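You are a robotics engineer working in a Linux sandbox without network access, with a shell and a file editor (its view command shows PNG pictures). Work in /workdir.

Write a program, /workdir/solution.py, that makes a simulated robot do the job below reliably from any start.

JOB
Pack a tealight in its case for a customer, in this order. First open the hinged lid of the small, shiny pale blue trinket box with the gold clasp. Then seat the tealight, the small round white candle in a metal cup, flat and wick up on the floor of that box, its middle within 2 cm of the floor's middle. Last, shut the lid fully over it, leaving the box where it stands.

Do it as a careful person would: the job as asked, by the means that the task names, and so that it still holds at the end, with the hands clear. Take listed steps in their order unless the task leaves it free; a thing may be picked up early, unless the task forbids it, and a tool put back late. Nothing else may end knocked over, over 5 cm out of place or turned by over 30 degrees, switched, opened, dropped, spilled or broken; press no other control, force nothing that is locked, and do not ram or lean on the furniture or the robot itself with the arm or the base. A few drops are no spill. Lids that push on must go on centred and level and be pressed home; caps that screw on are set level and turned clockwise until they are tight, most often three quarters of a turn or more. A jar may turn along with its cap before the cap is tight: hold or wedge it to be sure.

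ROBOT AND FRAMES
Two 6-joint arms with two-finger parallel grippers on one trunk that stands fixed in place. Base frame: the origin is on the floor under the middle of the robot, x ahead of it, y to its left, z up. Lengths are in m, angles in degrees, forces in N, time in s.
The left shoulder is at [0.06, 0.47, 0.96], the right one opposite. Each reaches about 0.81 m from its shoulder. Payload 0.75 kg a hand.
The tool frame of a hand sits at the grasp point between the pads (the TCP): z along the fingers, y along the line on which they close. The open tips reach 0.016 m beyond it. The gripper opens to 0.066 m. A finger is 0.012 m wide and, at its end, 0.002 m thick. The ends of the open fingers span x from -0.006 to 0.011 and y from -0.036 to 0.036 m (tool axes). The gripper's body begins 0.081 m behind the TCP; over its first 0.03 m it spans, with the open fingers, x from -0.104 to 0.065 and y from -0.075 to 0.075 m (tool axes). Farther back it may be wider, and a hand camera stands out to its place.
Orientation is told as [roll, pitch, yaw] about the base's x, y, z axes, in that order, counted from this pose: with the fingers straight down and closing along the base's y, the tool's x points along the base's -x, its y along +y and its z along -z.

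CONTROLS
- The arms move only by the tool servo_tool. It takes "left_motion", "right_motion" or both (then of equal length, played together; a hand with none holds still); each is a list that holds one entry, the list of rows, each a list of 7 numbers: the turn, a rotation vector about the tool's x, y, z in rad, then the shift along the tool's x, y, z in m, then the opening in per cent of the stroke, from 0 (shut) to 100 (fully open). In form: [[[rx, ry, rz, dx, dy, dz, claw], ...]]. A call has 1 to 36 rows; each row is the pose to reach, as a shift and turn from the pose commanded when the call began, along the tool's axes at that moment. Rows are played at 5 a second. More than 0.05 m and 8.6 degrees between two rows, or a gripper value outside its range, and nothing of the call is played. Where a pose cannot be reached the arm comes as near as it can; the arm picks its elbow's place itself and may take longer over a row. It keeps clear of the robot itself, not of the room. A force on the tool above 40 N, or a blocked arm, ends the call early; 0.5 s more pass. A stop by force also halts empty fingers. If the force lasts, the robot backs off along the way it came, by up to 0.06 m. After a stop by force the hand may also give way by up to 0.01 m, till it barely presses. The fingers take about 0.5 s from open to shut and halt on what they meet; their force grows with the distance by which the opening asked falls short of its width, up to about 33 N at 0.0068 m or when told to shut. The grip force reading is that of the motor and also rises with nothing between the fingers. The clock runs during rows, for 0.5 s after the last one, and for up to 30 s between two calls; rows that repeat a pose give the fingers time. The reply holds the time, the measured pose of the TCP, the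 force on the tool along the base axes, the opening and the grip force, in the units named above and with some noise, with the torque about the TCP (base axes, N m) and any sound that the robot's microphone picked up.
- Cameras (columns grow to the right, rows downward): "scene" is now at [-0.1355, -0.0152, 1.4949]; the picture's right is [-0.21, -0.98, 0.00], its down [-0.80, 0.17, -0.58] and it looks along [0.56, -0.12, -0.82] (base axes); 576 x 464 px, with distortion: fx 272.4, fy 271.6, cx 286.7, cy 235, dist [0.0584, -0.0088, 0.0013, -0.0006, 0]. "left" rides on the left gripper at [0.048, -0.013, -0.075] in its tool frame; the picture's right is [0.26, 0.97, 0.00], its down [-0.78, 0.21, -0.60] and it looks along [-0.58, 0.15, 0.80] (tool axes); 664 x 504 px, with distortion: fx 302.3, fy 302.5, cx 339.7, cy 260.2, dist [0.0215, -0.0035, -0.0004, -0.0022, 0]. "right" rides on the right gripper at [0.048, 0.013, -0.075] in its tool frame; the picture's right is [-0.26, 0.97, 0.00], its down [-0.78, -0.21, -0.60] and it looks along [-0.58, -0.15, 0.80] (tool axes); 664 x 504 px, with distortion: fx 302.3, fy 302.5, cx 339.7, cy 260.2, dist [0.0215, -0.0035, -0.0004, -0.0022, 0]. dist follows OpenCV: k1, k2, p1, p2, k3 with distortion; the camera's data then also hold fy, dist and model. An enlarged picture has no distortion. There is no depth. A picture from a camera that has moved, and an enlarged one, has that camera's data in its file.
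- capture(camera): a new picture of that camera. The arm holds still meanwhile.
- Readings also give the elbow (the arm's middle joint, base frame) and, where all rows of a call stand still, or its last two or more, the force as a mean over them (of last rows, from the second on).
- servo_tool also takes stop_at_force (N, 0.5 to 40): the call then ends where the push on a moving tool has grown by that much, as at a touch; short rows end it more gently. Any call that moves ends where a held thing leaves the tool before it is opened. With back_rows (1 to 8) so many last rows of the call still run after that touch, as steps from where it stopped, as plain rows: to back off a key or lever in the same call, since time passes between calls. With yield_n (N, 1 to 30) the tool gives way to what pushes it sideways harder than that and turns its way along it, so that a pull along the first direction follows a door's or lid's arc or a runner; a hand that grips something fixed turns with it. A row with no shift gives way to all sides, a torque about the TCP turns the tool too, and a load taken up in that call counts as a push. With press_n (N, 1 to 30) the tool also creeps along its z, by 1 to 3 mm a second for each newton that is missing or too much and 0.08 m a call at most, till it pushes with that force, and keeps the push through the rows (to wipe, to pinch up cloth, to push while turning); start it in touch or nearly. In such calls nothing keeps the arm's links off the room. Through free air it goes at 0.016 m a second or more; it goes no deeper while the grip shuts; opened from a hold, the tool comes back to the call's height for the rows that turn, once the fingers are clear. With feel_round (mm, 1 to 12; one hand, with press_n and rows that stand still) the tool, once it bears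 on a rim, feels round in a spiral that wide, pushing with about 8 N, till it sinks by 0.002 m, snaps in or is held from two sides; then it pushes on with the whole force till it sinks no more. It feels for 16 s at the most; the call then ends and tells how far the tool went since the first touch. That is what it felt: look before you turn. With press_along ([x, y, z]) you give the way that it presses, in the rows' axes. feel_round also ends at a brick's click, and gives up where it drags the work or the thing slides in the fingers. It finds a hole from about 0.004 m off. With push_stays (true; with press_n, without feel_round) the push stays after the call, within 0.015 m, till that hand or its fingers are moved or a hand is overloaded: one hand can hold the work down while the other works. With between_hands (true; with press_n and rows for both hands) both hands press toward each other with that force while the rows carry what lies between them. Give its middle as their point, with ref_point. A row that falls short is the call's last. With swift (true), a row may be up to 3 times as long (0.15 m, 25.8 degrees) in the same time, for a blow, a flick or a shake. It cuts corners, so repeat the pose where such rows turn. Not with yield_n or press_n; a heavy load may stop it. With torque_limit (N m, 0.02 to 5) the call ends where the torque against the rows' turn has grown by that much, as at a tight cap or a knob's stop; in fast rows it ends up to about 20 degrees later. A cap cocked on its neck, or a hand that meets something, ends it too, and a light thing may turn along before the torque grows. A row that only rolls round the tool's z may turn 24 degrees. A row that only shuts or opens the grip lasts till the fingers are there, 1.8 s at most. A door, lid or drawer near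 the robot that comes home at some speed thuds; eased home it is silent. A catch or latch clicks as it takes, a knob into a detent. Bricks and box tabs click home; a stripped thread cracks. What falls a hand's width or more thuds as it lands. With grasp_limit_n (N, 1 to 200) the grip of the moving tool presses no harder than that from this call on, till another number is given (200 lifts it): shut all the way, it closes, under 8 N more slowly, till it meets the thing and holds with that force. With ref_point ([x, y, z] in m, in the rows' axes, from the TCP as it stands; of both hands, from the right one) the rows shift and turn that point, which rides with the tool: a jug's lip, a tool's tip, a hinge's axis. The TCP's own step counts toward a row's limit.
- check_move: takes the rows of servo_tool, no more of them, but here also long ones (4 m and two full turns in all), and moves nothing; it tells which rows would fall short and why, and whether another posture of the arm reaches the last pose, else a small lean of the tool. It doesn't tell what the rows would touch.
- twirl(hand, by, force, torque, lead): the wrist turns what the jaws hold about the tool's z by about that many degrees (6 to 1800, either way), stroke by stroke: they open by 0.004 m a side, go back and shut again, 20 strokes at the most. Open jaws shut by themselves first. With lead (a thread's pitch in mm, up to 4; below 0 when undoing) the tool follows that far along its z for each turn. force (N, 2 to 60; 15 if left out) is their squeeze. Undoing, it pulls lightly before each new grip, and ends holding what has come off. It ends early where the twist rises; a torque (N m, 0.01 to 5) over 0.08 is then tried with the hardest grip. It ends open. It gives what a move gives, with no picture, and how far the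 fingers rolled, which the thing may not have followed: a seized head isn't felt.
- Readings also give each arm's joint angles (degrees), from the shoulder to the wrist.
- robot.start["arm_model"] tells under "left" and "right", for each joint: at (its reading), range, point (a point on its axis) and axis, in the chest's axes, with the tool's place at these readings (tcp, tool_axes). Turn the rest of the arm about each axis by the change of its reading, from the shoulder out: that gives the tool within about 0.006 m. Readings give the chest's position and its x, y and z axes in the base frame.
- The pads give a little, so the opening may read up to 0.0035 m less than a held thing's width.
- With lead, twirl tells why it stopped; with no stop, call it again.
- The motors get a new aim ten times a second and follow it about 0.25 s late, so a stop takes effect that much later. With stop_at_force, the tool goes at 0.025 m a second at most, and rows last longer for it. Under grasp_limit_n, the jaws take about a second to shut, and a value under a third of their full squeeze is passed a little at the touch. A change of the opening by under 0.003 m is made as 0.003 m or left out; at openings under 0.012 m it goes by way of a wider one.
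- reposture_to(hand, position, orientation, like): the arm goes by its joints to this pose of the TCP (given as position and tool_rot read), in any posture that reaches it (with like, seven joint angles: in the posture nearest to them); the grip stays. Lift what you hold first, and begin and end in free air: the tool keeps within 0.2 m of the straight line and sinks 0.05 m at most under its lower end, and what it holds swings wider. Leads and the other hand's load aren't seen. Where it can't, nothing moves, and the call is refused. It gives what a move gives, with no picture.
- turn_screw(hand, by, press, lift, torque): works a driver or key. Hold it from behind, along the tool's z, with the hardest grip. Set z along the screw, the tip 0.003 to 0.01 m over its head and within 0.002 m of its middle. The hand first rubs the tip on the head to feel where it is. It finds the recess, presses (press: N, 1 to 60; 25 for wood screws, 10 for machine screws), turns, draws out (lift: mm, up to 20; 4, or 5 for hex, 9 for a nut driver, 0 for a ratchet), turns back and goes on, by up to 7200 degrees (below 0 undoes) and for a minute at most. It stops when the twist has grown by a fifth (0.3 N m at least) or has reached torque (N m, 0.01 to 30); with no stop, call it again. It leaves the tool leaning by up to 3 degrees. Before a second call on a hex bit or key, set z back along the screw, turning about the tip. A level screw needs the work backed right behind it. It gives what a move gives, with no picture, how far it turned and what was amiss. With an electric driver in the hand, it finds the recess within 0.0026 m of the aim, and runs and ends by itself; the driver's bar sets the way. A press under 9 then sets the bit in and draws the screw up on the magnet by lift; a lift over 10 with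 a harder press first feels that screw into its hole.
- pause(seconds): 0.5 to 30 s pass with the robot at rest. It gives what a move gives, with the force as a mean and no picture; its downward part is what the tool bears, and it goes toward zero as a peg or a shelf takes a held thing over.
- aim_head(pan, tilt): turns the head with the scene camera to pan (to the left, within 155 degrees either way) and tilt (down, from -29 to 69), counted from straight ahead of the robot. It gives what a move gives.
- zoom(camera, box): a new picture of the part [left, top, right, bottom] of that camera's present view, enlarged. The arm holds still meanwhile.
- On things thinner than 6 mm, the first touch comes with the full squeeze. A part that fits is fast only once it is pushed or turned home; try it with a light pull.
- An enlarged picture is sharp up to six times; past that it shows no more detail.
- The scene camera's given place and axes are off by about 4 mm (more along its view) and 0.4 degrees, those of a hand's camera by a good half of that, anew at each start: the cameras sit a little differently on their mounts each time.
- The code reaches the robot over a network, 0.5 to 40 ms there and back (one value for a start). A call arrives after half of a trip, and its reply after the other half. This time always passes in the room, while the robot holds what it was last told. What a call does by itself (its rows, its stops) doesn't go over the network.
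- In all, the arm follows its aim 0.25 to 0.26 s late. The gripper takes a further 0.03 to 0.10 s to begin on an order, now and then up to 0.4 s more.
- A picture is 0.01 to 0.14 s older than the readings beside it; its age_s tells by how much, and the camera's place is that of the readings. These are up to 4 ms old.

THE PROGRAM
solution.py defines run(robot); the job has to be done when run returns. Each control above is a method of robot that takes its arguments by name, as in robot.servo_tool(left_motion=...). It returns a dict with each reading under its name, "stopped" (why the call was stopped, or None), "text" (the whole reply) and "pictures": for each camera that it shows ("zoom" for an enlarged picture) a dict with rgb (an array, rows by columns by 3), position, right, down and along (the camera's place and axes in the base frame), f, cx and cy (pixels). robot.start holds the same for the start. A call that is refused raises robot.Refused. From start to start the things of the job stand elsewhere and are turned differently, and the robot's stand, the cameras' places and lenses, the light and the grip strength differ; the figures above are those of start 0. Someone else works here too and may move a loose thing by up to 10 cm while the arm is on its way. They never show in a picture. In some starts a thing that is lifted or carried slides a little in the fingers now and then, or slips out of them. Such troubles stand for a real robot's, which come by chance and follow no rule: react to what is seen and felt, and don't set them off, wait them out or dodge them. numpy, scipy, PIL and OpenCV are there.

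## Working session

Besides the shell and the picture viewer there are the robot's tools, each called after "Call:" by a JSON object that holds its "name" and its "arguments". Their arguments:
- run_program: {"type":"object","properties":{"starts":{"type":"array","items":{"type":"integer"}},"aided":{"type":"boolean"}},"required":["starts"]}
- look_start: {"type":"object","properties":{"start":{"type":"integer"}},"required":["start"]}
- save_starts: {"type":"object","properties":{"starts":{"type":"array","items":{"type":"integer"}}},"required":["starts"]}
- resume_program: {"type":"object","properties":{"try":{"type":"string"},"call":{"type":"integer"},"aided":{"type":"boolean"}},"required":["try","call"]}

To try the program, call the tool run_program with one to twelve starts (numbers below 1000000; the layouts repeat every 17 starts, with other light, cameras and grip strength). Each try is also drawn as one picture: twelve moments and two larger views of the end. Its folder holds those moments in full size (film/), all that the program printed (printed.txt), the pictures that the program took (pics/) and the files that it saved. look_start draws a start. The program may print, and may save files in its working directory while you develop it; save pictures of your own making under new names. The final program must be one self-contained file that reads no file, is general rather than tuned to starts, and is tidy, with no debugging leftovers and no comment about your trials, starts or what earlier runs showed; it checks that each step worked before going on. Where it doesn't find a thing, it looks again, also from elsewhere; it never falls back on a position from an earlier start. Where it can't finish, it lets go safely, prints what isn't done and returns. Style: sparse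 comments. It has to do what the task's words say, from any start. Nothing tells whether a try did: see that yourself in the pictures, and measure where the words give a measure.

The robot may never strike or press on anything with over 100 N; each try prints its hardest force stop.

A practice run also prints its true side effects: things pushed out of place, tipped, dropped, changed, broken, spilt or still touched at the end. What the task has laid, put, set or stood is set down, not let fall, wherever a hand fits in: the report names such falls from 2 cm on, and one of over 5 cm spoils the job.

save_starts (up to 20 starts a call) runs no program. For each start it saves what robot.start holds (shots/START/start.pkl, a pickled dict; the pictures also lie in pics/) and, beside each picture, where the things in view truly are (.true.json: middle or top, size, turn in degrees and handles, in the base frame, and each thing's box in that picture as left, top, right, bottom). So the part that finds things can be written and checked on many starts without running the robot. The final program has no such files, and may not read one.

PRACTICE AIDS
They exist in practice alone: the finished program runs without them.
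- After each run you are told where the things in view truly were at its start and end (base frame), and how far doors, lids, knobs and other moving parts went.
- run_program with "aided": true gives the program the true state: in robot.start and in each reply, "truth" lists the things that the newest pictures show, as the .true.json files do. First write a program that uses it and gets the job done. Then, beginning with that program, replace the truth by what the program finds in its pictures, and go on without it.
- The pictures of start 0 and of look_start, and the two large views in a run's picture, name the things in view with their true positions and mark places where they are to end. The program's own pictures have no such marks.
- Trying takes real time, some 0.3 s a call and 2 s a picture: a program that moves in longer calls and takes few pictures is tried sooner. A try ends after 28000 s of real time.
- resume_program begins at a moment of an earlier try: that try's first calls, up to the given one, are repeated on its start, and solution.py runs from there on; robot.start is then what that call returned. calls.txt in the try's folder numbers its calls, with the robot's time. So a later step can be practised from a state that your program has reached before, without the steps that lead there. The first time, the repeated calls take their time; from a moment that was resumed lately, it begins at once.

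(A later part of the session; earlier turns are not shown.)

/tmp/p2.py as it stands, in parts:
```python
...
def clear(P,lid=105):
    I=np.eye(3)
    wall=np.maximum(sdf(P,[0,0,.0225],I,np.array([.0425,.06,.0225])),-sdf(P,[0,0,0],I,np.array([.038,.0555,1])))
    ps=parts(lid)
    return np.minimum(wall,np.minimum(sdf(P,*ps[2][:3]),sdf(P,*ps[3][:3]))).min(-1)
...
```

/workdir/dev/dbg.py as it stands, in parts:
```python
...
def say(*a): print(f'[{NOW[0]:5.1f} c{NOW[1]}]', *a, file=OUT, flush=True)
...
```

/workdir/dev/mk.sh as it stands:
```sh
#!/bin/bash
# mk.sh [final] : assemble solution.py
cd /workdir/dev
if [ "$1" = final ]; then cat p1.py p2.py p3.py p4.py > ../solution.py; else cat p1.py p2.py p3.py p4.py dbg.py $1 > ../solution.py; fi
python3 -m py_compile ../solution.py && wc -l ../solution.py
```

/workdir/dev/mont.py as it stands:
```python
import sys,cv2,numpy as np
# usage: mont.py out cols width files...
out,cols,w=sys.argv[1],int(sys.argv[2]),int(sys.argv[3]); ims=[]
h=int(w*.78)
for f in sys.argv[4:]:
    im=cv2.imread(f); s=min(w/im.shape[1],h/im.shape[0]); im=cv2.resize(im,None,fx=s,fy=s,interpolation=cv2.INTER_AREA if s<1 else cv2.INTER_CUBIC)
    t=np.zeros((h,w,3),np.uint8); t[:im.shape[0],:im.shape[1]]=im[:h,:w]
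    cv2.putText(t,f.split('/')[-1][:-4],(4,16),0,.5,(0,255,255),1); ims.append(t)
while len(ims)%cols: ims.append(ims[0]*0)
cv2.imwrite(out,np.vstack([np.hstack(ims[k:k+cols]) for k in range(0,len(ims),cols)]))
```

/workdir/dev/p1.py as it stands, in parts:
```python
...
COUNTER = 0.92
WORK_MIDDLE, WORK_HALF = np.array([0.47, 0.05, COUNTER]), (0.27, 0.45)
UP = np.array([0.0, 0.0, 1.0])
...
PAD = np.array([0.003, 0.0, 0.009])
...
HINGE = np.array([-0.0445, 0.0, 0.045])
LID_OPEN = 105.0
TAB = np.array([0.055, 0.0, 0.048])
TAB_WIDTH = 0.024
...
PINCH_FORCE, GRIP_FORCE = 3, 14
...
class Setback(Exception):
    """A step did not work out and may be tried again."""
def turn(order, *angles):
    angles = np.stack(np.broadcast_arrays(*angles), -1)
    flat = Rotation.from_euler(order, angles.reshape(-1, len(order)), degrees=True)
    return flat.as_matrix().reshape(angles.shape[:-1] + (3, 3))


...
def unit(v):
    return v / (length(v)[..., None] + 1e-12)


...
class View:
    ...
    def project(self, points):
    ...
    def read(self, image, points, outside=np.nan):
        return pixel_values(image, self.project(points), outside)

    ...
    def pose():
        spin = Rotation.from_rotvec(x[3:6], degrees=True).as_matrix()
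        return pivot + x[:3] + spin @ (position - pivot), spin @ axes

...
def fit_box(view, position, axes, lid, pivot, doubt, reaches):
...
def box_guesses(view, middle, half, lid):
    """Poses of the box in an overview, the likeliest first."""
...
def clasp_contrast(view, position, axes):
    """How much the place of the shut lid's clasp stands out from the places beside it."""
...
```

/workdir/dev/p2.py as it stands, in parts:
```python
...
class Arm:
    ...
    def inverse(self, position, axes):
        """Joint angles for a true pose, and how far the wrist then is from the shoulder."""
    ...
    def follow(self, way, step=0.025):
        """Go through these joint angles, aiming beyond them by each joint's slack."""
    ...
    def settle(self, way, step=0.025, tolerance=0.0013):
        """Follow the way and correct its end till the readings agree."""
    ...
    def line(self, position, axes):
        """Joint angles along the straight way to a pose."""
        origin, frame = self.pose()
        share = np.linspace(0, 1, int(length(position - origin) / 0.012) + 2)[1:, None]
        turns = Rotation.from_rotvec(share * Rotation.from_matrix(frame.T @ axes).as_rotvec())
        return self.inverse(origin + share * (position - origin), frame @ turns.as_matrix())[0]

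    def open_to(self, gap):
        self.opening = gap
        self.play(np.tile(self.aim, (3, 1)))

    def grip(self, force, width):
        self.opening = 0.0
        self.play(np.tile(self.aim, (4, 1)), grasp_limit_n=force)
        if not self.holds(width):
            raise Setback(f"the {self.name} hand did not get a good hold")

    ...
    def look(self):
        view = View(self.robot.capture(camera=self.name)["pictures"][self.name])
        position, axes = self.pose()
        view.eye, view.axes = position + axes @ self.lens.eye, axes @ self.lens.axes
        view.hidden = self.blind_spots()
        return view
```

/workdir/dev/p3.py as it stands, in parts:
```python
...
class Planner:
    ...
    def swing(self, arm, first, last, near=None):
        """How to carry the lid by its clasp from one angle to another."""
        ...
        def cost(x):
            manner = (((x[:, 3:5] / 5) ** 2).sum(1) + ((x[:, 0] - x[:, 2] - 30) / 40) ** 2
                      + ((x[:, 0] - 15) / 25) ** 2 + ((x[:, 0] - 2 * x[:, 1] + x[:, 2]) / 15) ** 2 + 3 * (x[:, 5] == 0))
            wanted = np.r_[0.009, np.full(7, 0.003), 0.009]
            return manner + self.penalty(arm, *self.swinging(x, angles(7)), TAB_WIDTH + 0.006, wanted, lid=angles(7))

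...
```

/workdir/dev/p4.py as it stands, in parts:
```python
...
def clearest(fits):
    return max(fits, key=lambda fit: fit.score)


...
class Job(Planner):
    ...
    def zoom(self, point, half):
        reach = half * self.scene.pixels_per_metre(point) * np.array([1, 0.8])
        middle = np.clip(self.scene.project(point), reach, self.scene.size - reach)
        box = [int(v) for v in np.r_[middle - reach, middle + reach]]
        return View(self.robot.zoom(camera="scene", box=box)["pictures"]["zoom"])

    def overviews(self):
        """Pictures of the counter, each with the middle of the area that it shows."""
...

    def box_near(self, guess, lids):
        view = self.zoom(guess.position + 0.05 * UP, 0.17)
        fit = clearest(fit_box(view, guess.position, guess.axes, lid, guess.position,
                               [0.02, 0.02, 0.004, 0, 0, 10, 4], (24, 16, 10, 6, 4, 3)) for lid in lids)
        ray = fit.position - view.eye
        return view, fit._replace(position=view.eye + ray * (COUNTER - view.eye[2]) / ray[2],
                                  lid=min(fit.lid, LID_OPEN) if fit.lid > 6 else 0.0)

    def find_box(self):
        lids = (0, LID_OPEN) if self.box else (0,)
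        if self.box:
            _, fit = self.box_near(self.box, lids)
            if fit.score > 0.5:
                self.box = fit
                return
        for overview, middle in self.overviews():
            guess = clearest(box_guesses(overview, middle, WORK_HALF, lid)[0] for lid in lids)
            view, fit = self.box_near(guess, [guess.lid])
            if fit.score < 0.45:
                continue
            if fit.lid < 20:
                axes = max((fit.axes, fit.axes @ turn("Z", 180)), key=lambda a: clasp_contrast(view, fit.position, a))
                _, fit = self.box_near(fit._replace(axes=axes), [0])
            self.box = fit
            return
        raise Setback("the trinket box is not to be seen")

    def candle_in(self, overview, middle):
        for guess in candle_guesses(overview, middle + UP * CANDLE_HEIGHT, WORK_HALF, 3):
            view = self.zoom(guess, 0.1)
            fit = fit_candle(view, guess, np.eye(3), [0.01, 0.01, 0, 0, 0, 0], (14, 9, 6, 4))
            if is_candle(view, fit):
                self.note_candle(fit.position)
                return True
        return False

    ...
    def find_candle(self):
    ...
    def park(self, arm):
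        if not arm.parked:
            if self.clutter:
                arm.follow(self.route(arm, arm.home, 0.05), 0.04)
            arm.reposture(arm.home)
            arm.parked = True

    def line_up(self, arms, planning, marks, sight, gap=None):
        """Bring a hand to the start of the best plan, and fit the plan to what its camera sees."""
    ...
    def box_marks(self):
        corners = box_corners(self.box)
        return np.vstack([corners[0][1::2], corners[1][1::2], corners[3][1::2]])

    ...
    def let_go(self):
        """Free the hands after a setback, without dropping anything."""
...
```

View /workdir/runs/013_start4/film.png

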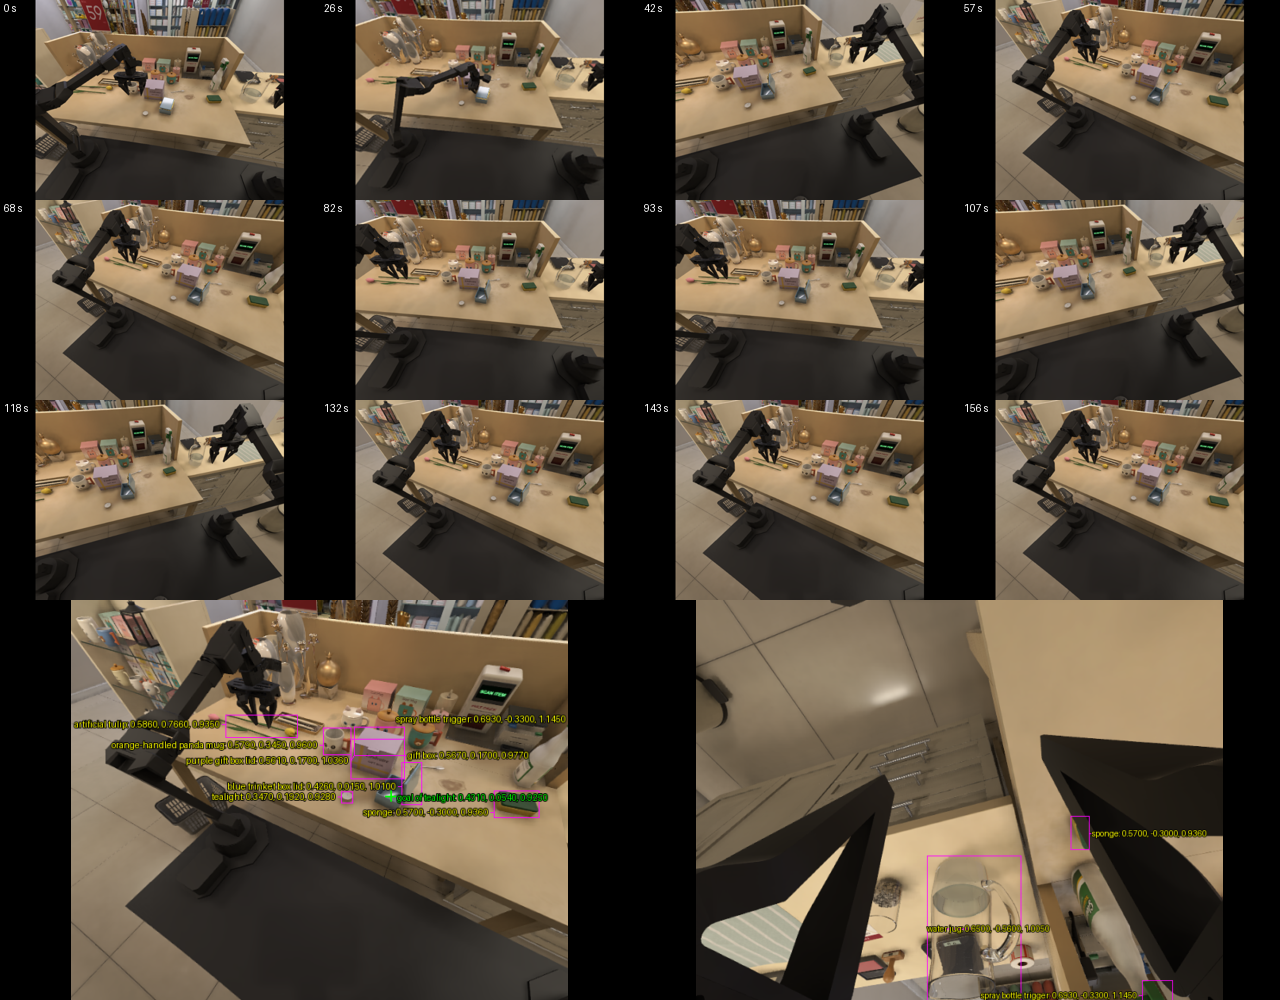

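```bash
cd /workdir/dev; cat arc.py; cat short.py; ls /workdir/runs; grep -n "^TAB \|^PAD \|^PINCH" /workdir/runs/0{08,09,10,11,12}_*/solution.py | cut -c15-
```

```text
TRIES = 3
def swing_lid(self, first, last):
    plan = self.line_up(self.arms, lambda arm, near: self.swing(arm, first, last, near), self.box_marks(), self.sight_box, 0.046)
    arm = plan.arm
    way = arm.inverse(plan.position, plan.axes)[0]
    arm.settle(way[:2], 0.012)
    arm.grip(PINCH_FORCE, TAB_WIDTH)
    for a, b in ((1, 2), (2, 10), (10, 15), (15, 19), (19, 22), (22, 25), (25, 29), (29, 35)):
        arm.follow(way[a:b], 0.012)
        v = arm.look(); p, R = arm.pose()
        o = LOG[-1][2]; lid = [t.get('now') for t in o.get('truth', []) if t['name'] == 'blue trinket box lid']
        cmd = first + (last - first) * np.sin((b - 2) / 33 * np.pi / 2) ** 2
        say('arc', round(cmd, 1), lid, [t['centre'] for t in o.get('truth', []) if t['name'] in('blue trinket box', 'trinket blue top')], [t['pivot'] for t in o.get('truth', []) if t['name'] == 'blue trinket box lid'], arm.gap)
        im = v.rgb[..., ::-1].copy()
        for y in (-.012, .012): cv2.circle(im, tuple(np.round(v.project(p + R @ (PAD + [0, y, 0]))).astype(int).tolist()), 2, (0, 0, 255), -1)
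        c = np.round(v.project(p + R @ PAD)).astype(int)
        cv2.imwrite(f'a{NOW[1]:03d}_{cmd:.0f}.jpg', cv2.resize((255*(im[c[1]-80:c[1]+80, c[0]-100:c[0]+100]/255.)**.6).astype('u1'), None, fx=2, fy=2, interpolation=cv2.INTER_CUBIC))
    self.box = self.box._replace(lid=LID_OPEN if last > first else 0.0)
    arm.open_to(0.042)
    arm.follow(way[-1:], 0.015)
    self.seated = True
Job.swing_lid = swing_lid
TRIES = 5
002_start11
003_start11
004_start11
005_start15
006_start15
007_start17
007_start18
007_start19
007_start20
007_start21
007_start22
007_start23
007_start24
007_start30
008_start11
009_start11
009_start12
009_start15
010_start0
010_start11
010_start15
010_start5
011_start11
012_start5
013_start1
013_start2
013_start3
013_start4
013_start6
013_start7
008_start11/solution.py:19:PAD = np.array([0.003, 0.0, 0.009])
008_start11/solution.py:26:TAB = np.array([0.0535, 0.0, 0.048])
009_start11/solution.py:19:PAD = np.array([0.003, 0.0, 0.009])
009_start11/solution.py:26:TAB = np.array([0.0535, 0.0, 0.048])
009_start12/solution.py:19:PAD = np.array([0.003, 0.0, 0.009])
009_start12/solution.py:26:TAB = np.array([0.0535, 0.0, 0.048])
009_start15/solution.py:19:PAD = np.array([0.003, 0.0, 0.009])
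009_start15/solution.py:26:TAB = np.array([0.0535, 0.0, 0.048])
010_start0/solution.py:19:PAD = np.array([0.003, 0.0, 0.009])
010_start0/solution.py:26:TAB = np.array([0.0535, 0.0, 0.048])
010_start0/solution.py:31:PINCH_FORCE, GRIP_FORCE = 3, 14
010_start11/solution.py:19:PAD = np.array([0.003, 0.0, 0.009])
010_start11/solution.py:26:TAB = np.array([0.0535, 0.0, 0.048])
010_start11/solution.py:31:PINCH_FORCE, GRIP_FORCE = 3, 14
010_start15/solution.py:19:PAD = np.array([0.003, 0.0, 0.009])
010_start15/solution.py:26:TAB = np.array([0.0535, 0.0, 0.048])
010_start15/solution.py:31:PINCH_FORCE, GRIP_FORCE = 3, 14
010_start5/solution.py:19:PAD = np.array([0.003, 0.0, 0.009])
010_start5/solution.py:26:TAB = np.array([0.0535, 0.0, 0.048])
010_start5/solution.py:31:PINCH_FORCE, GRIP_FORCE = 3, 14
011_start11/solution.py:19:PAD = np.array([0.003, 0.0, 0.009])
011_start11/solution.py:26:TAB = np.array([0.0535, 0.0, 0.048])
011_start11/solution.py:31:PINCH_FORCE, GRIP_FORCE = 3, 14
012_start5/solution.py:19:PAD = np.array([0.003, 0.0, 0.009])
012_start5/solution.py:26:TAB = np.array([0.055, 0.0, 0.048])
012_start5/solution.py:31:PINCH_FORCE, GRIP_FORCE = 3, 14
```

```bash
cd /workdir/runs; python3 - <<'E'
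import pickle
st,LOG=pickle.load(open(f'/workdir/runs/013_start4/log.pkl','rb'))
for x in LOG[13][2]['truth']: print(x)
print(LOG[17][2]['text'])
E
cd /workdir/dev; python3 mont.py /tmp/m.jpg 3 560 ../runs/012_start5/a0*.jpg 2>&1 | tail -1; ls ../runs/012_start5/a*.jpg ../runs/011*/a*.jpg | head -40
```

```text
{'name': 'blue trinket box lid', 'centre': [0.429, 0.05, 0.971], 'handles': [[0.437, 0.101, 0.967]], 'moves': 'turns', 'axis': [0.99, -0.15, 0.0], 'pivot': [0.422, 0.006, 0.965], 'now': -0.0, 'shut_open': [0.0, 105.0]}
{'name': 'tealight', 'centre': [0.347, 0.192, 0.928], 'size': [0.038, 0.038, 0.017], 'yaw': -44.0, 'tilt': 0, 'foot_top_z': [0.92, 0.937]}
{'name': 'blue trinket box', 'centre': [0.429, 0.05, 0.942], 'size': [0.12, 0.085, 0.045], 'yaw': 172.0, 'tilt': 0, 'foot_top_z': [0.92, 0.965]}
{'name': 'purple gift box lid', 'centre': [0.561, 0.17, 1.036], 'handles': [[0.498, 0.17, 1.037]], 'moves': 'turns', 'axis': [0.0, 1.0, 0.0], 'pivot': [0.625, 0.17, 1.036], 'now': 0.1, 'shut_open': [0.0, 115.0]}
{'name': 'gift box', 'centre': [0.567, 0.17, 0.977], 'size': [0.15, 0.115, 0.115], 'yaw': -90.0, 'tilt': 0, 'foot_top_z': [0.92, 1.035]}
{'name': 'china spoon', 'centre': [0.642, -0.02, 0.924], 'size': [0.128, 0.022, 0.008], 'yaw': -70.0, 'tilt': 0, 'foot_top_z': [0.92, 0.928]}
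{'name': 'orange-handled panda mug', 'centre': [0.579, 0.345, 0.96], 'size': [0.12, 0.093, 0.08], 'yaw': -90.0, 'tilt': 0, 'foot_top_z': [0.92, 1.0]}
{'name': 'cat mug', 'centre': [0.768, 0.183, 0.97], 'size': [0.127, 0.096, 0.1], 'yaw': -94.0, 'tilt': 0, 'foot_top_z': [0.92, 1.02], 'handles': [[0.767, 0.127, 0.977]]}
{'name': 'wooden mug lid', 'centre': [0.772, 0.2, 1.032], 'size': [0.089, 0.089, 0.035], 'yaw': -94.0, 'tilt': 0, 'foot_top_z': [1.015, 1.05]}
{'name': 'wooden mug lid', 'centre': [0.782, 0.05, 1.015], 'size': [0.087, 0.087, 0.035], 'yaw': -82.0, 'tilt': 0, 'foot_top_z': [0.997, 1.032]}
{'name': 'bear mug', 'centre': [0.782, 0.034, 0.961], 'size': [0.122, 0.094, 0.082], 'yaw': -82.0, 'tilt': 0, 'foot_top_z': [0.92, 1.002]}
{'name': 'sponge', 'centre': [0.57, -0.3, 0.936], 'corners': [[0.607, -0.339, 0.923], [0.592, -0.251, 0.923], [0.533, -0.261, 0.923], [0.548, -0.349, 0.937]], 'top_z': 0.952}
{'name': 'water jug', 'centre': [0.65, -0.56, 1.005], 'size': [0.175, 0.119, 0.21], 'yaw': 110.0, 'tilt': 0, 'foot_top_z': [0.9, 1.11], 'handles': [[0.622, -0.484, 1.034]]}
{'name': 'spray bottle trigger', 'centre': [0.693, -0.33, 1.145], 'handles': [[0.686, -0.33, 1.14]], 'moves': 'turns', 'axis': [0.0, -1.0, 0.0], 'pivot': [0.698, -0.33, 1.168], 'now': -0.0, 'shut_open': [0.0, 20.0]}
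{'name': 'cat mug', 'centre': [0.781, 0.343, 0.955], 'size': [0.133, 0.102, 0.07], 'yaw': -84.0, 'tilt': 0, 'foot_top_z': [0.92, 0.99], 'handles': [[0.79, 0.284, 0.96]]}
{'name': 'pink-eared cat lid', 'centre': [0.782, 0.36, 1.004], 'size': [0.095, 0.095, 0.037], 'yaw': -84.0, 'tilt': 0, 'foot_top_z': [0.985, 1.022]}
time_s: 31.6
left_position: [0.4311, 0.042, 1.0604]
left_tool_rot: [3.6, -31.7, -100.8]
left_force: [9.1, -6.7, 6.4]
left_moment: [0.25, 0.17, -0.09]
left_finger_gap: 0.0
left_finger_force: 11.2
left_joint angles: [40.5, 29.6, 0.0, 53.0, 25.6, 78.4, -60.3]
left_elbow: [0.2121, 0.34, 1.1911]
right_position: [0.2996, -0.4706, 1.1679]
right_tool_rot: [-0.1, 0.4, 0.1]
right_force: [-1.3, 0.5, -2.7]
right_moment: [-0.04, -0.29, -0.03]
right_finger_gap: 0.066
right_finger_force: 0.1
right_joint angles: [-0.1, -18.8, 0.0, 88.4, -0.1, 110.8, -0.2]
right_elbow: [0.0198, -0.47, 1.2631]
left joints allow a turn about the tool's z of: [110.0, -230.0]
chest position: [0.0, -0.0, 0.9598]
chest axes: [[1.0, 0.0, 0.0], [0.0, 1.0, 0.0], [0.0, 0.0, 1.0]]
head pan, tilt: [6.0, 48.1]
stopped in row 20 (left hand): the held thing left the tool; the commanded pose is now the measured one
../runs/011_start11/a020_0.jpg
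../runs/011_start11/a022_14.jpg
../runs/011_start11/a024_35.jpg
../runs/011_start11/a026_54.jpg
../runs/011_start11/a028_68.jpg
../runs/011_start11/a030_81.jpg
../runs/011_start11/a032_95.jpg
../runs/011_start11/a034_103.jpg
../runs/011_start11/a048_101.jpg
../runs/011_start11/a050_87.jpg
../runs/011_start11/a052_67.jpg
../runs/011_start11/a054_49.jpg
../runs/011_start11/a056_35.jpg
../runs/011_start11/a058_22.jpg
../runs/011_start11/a060_9.jpg
../runs/011_start11/a062_2.jpg
../runs/012_start5/a022_0.jpg
../runs/012_start5/a024_14.jpg
../runs/012_start5/a026_35.jpg
../runs/012_start5/a028_54.jpg
../runs/012_start5/a030_68.jpg
../runs/012_start5/a032_81.jpg
../runs/012_start5/a034_95.jpg
../runs/012_start5/a036_103.jpg
../runs/012_start5/a051_105.jpg
../runs/012_start5/a053_90.jpg
../runs/012_start5/a055_70.jpg
../runs/012_start5/a057_50.jpg
../runs/012_start5/a059_35.jpg
../runs/012_start5/a061_22.jpg
../runs/012_start5/a063_8.jpg
../runs/012_start5/a065_-0.jpg
```

```bash
cd /workdir/runs; python3 - <<'E'
import pickle,numpy as np
for s in (1,2,3,4,6,7):
    st,LOG=pickle.load(open(f'/workdir/runs/013_start{s}/log.pkl','rb'))
    last=None;print('==',s)
    for i,(n,k,o) in enumerate(LOG):
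        if n in('zoom','capture'):
            for x in o.get('truth',[]):
                if x['name']=='blue trinket box lid':
                    cur=(x['now'],x['pivot'][:2],round(np.degrees(np.arctan2(x['axis'][1],x['axis'][0]))))
                    if cur!=last: print('  ',i+1,n,cur,end=';')
                    last=cur
    print()
E
```

```text
== 1
   4 capture (-0.0, [0.5, -0.048], 73);   23 zoom (73.2, [0.499, -0.054], 76);   88 capture (49.8, [0.518, -0.012], 86);   92 zoom (-0.0, [0.518, -0.012], 86);   112 zoom (102.2, [0.517, -0.006], 89);   154 zoom (-0.0, [0.521, -0.007], 90);
== 2
   4 capture (-0.0, [0.383, -0.106], -36);   21 zoom (90.7, [0.4, -0.137], -19);   72 capture (90.9, [0.4, -0.137], -19);   93 zoom (-0.0, [0.399, -0.135], -19);
== 3
   4 capture (-0.0, [0.474, -0.044], 36);   23 zoom (105.0, [0.475, -0.044], 37);   62 zoom (-0.0, [0.472, -0.037], 37);
== 4
   4 capture (-0.0, [0.422, 0.006], -9);   22 zoom (76.7, [0.425, 0.01], -8);
== 6
   4 capture (-0.0, [0.372, -0.107], -22);   25 zoom (105.0, [0.371, -0.111], -20);   68 zoom (-0.0, [0.371, -0.11], -20);
== 7
   4 capture (-0.0, [0.451, -0.127], -4);   26 zoom (101.4, [0.453, -0.13], -2);   93 zoom (-0.0, [0.454, -0.13], -2);
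```

```bash
cd /workdir/dev; python3 - <<'E'
import re
s=open('p4.py').read()
old=s[s.index("    def box_near(self, guess, lids):"):s.index("    def candle_in(")]
new='''    def box_near(self, guess, lids):
        view = self.zoom(guess.position + 0.05 * UP, 0.17)
        fit = clearest(fit_box(view, guess.position, guess.axes, lid, guess.position,
                               [0.02, 0.02, 0.004, 0, 0, 10, 8 if lid else 3], (24, 16, 10, 6, 4, 3)) for lid in lids)
        ray = fit.position - view.eye
        return view, fit._replace(position=view.eye + ray * (COUNTER - view.eye[2]) / ray[2],
                                  lid=min(fit.lid, LID_OPEN) if fit.lid > 6 else 0.0)

    def find_box(self):
        if self.box:
            _, fit = self.box_near(self.box, np.linspace(0, LID_OPEN, 11))
            if fit.score > 0.5:
                self.box = fit
                return
        lids = (0, 70, 88, LID_OPEN) if self.box else (0,)
        for overview, middle in self.overviews():
            guess = clearest(box_guesses(overview, middle, WORK_HALF, lid)[0] for lid in lids)
            view, fit = self.box_near(guess, np.linspace(0, LID_OPEN, 11) if self.box else [0])
            if fit.score < 0.5:
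                continue
            if fit.lid < 20:
                axes = max((fit.axes, fit.axes @ turn("Z", 180)), key=lambda a: clasp_contrast(view, fit.position, a))
                _, fit = self.box_near(fit._replace(axes=axes), [0])
            self.box = fit
            return
        raise Setback("the trinket box is not to be seen")

'''
open('p4.py','w').write(s.replace(old,new))
E
cat > arc.py <<'E'
CYCLES = [(0.052, 0.0105), (0.055, 0.009)]
def truth_lid():
    for n, k, o in LOG[::-1]:
        for t in o.get('truth', []):
            if t['name'] == 'blue trinket box lid':
                a = np.array(t['axis']); x = np.cross(UP, a)
                return t['now'], np.array(t['pivot']), x
def stage_look(self, arm, cmd, ref):
    v = arm.look(); p, R = arm.pose(); box = self.box
    now, piv, x = truth_lid()
    f = fit_box(v, box.position, box.axes, now, p, [.006] * 3 + [2] * 3 + [3], (24, 16, 10, 6, 4, 3)); FITS.clear()
    def tool(pt): return (f.position + f.axes @ (HINGE + turn('Y', -f.lid) @ (pt - HINGE)) - p) @ R
    c = tool(np.array([.052, 0, .048])); u = unit(tool(np.array([.062, 0, .048])) - c)
    d = (piv - ref[1]) @ box.axes * 1e3
    hinge = (f.position + f.axes @ HINGE - box.position) @ box.axes - HINGE
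    say('arc', f'cmd {cmd:.0f} true {now:.0f} fit {f.lid:.0f}/{f.score:.2f} tab', c * 1e3, f'u {np.degrees(np.arctan2(u[0], -u[2])):.0f} box', d.round(), f'yaw {np.degrees(np.cross(ref[2], x)[2]):.0f} seen', (hinge * 1e3).round(), f'gap {arm.gap*1e3:.1f}')
    im = v.rgb[..., ::-1].copy()
    for y in (-.012, .012): cv2.circle(im, tuple(np.round(v.project(p + R @ (PAD + [0, y, 0]))).astype(int).tolist()), 1, (0, 0, 255), -1)
    for y in (-.012, .012): cv2.circle(im, tuple(np.round(v.project(p + R @ tool(np.array([.052, y, .048])))).astype(int).tolist()), 1, (0, 255, 0), -1)
    c = np.round(v.project(p + R @ PAD)).astype(int)
    cv2.imwrite(f'a{NOW[1]:03d}_{cmd:.0f}.jpg', cv2.resize((255*(im[c[1]-60:c[1]+60, c[0]-80:c[0]+80]/255.)**.6).astype('u1'), None, fx=2, fy=2, interpolation=cv2.INTER_CUBIC))
def swing_lid(self, first, last):
    ref = truth_lid()
    plan = self.line_up(self.arms, lambda arm, near: self.swing(arm, first, last, near), self.box_marks(), self.sight_box, 0.046)
    arm = plan.arm
    way = arm.inverse(plan.position, plan.axes)[0]
    arm.settle(way[:2], 0.012)
    stage_look(self, arm, first, ref)
    arm.grip(PINCH_FORCE, TAB_WIDTH)
    for a, b in ((1, 2), (2, 10), (10, 14), (14, 17), (17, 20), (20, 23), (23, 27), (27, 35)):
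        cmd = first + (last - first) * np.sin((b - 2) / 33 * np.pi / 2) ** 2
        try:
            if a > 1: arm.follow(way[a:b], 0.012)
        except Setback: pass
        stage_look(self, arm, cmd, ref)
        if arm.gap < .018: break
    self.box = self.box._replace(lid=cmd)
    arm.open_to(0.042)
    arm.follow(way[-1:], 0.015) if b == 35 else arm.follow(arm.line(arm.pose()[0] + .03 * UP - .02 * arm.pose()[1][:, 2], arm.pose()[1]), .015)
def _run(robot):
    job = Job(robot)
    for arm in job.arms: job.park(arm)
    job.find_box(); job.find_candle()
    for T, Z in CYCLES:
        TAB[0], PAD[2] = T, Z
        say('CYCLE', T, Z)
        for k in range(2):
            try: swing_lid(job, job.box.lid, 103 if job.box.lid < 20 else -0.5)
            except Setback: job.let_go()
            for arm in job.arms: job.park(arm)
            job.find_box()
E
sed -i 's/wanted = np.r_\[0.009, np.full(7, 0.003), 0.009\]/wanted = np.r_[0.009, np.full(7, 0.0015), 0.009]/' p3.py; bash mk.sh arc.py
```

```text
1227 ../solution.py
```

Call:
{"name": "run_program", "arguments": {"starts": [1,4,2], "aided": true}}

```text
start 1: the program ran to its end; ended at 190 s after 129 calls; force stops 0; side effects: none; picture: runs/014_start1/film.png
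truly, at the start (base frame, m): blue trinket box lid middle [0.457, -0.035, 0.971], turned to -0.0 degrees (shut 0.0, open 105.0); tealight middle [0.584, 0.269, 0.928], turned -102.0 degrees; blue trinket box middle [0.457, -0.035, 0.942], turned -107.0 degrees
truly, at the end (base frame, m): blue trinket box lid middle [0.457, -0.036, 0.971], turned to -0.0 degrees (shut 0.0, open 105.0); tealight middle [0.584, 0.269, 0.928], turned -102.0 degrees
truly, parts that move: blue trinket box lid turns from 0 (shut) to 105 (open) degrees: -0 at the start, -0 to 105 on the way, -0 at the end; purple gift box lid turns from 0 (shut) to 115 (open) degrees: 0.1 at the start, 0.1 to 0.1 on the way, 0.1 at the end; spray bottle trigger turns from 0 (shut) to 20 (open) degrees: -0 at the start, -0 to -0 on the way, -0 at the end

start 4: the program ran to its end; ended at 169 s after 115 calls; force stops 0; side effects: none; picture: runs/014_start4/film.png
truly, at the start (base frame, m): blue trinket box lid middle [0.429, 0.05, 0.971], turned to -0.0 degrees (shut 0.0, open 105.0); tealight middle [0.347, 0.192, 0.928], turned -44.0 degrees; purple gift box lid middle [0.561, 0.17, 1.036], turned to 0.1 degrees (shut 0.0, open 115.0); blue trinket box middle [0.429, 0.05, 0.942], turned 172.0 degrees; gift box middle [0.567, 0.17, 0.977], turned -90.0 degrees; sponge middle [0.57, -0.3, 0.936]; orange-handled panda mug middle [0.579, 0.345, 0.96], turned -90.0 degrees; water jug middle [0.65, -0.56, 1.005], turned 110.0 degrees; spray bottle trigger middle [0.693, -0.33, 1.145], turned to -0.0 degrees (shut 0.0, open 20.0)
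truly, at the end (base frame, m): blue trinket box lid middle [0.43, 0.067, 0.971], turned to -0.0 degrees (shut 0.0, open 105.0); tealight middle [0.347, 0.192, 0.928], turned -44.0 degrees; orange-handled panda mug middle [0.579, 0.345, 0.96], turned -90.0 degrees; sponge middle [0.57, -0.3, 0.936]; water jug middle [0.65, -0.56, 1.005], turned 110.0 degrees; artificial tulip middle [0.586, 0.766, 0.935], turned -90.0 degrees; purple gift box lid middle [0.561, 0.17, 1.036], turned to 0.1 degrees (shut 0.0, open 115.0); spray bottle trigger middle [0.693, -0.33, 1.145], turned to -0.0 degrees (shut 0.0, open 20.0)
truly, parts that move: blue trinket box lid turns from 0 (shut) to 105 (open) degrees: -0 at the start, -0 to 105 on the way, -0 at the end; purple gift box lid turns from 0 (shut) to 115 (open) degrees: 0.1 at the start, 0.1 to 0.1 on the way, 0.1 at the end; spray bottle trigger turns from 0 (shut) to 20 (open) degrees: -0 at the start, -0 to -0 on the way, -0 at the end

start 2: the program ran to its end; ended at 172 s after 118 calls; force stops 0; side effects: none; picture: runs/014_start2/film.png
truly, at the start (base frame, m): blue trinket box lid middle [0.409, -0.07, 0.971], turned to -0.0 degrees (shut 0.0, open 105.0); tealight middle [0.408, 0.28, 0.928], turned -149.0 degrees; blue trinket box middle [0.409, -0.07, 0.942], turned 144.0 degrees; purple gift box lid middle [0.658, 0.17, 1.036], turned to 0.1 degrees (shut 0.0, open 115.0); gift box middle [0.664, 0.17, 0.977], turned -90.0 degrees
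truly, at the end (base frame, m): blue trinket box lid middle [0.361, -0.118, 1.007], turned to 105.0 degrees (shut 0.0, open 105.0); tealight middle [0.408, 0.28, 0.928], turned -149.0 degrees; trinket blue top [0.399, -0.07, 0.925], turned 141.0 degrees; orange-handled panda mug middle [0.676, 0.345, 0.96], turned -90.0 degrees
truly, parts that move: blue trinket box lid turns from 0 (shut) to 105 (open) degrees: -0 at the start, -0 to 105 on the way, 105 at the end; purple gift box lid turns from 0 (shut) to 115 (open) degrees: 0.1 at the start, 0.1 to 0.1 on the way, 0.1 at the end
```

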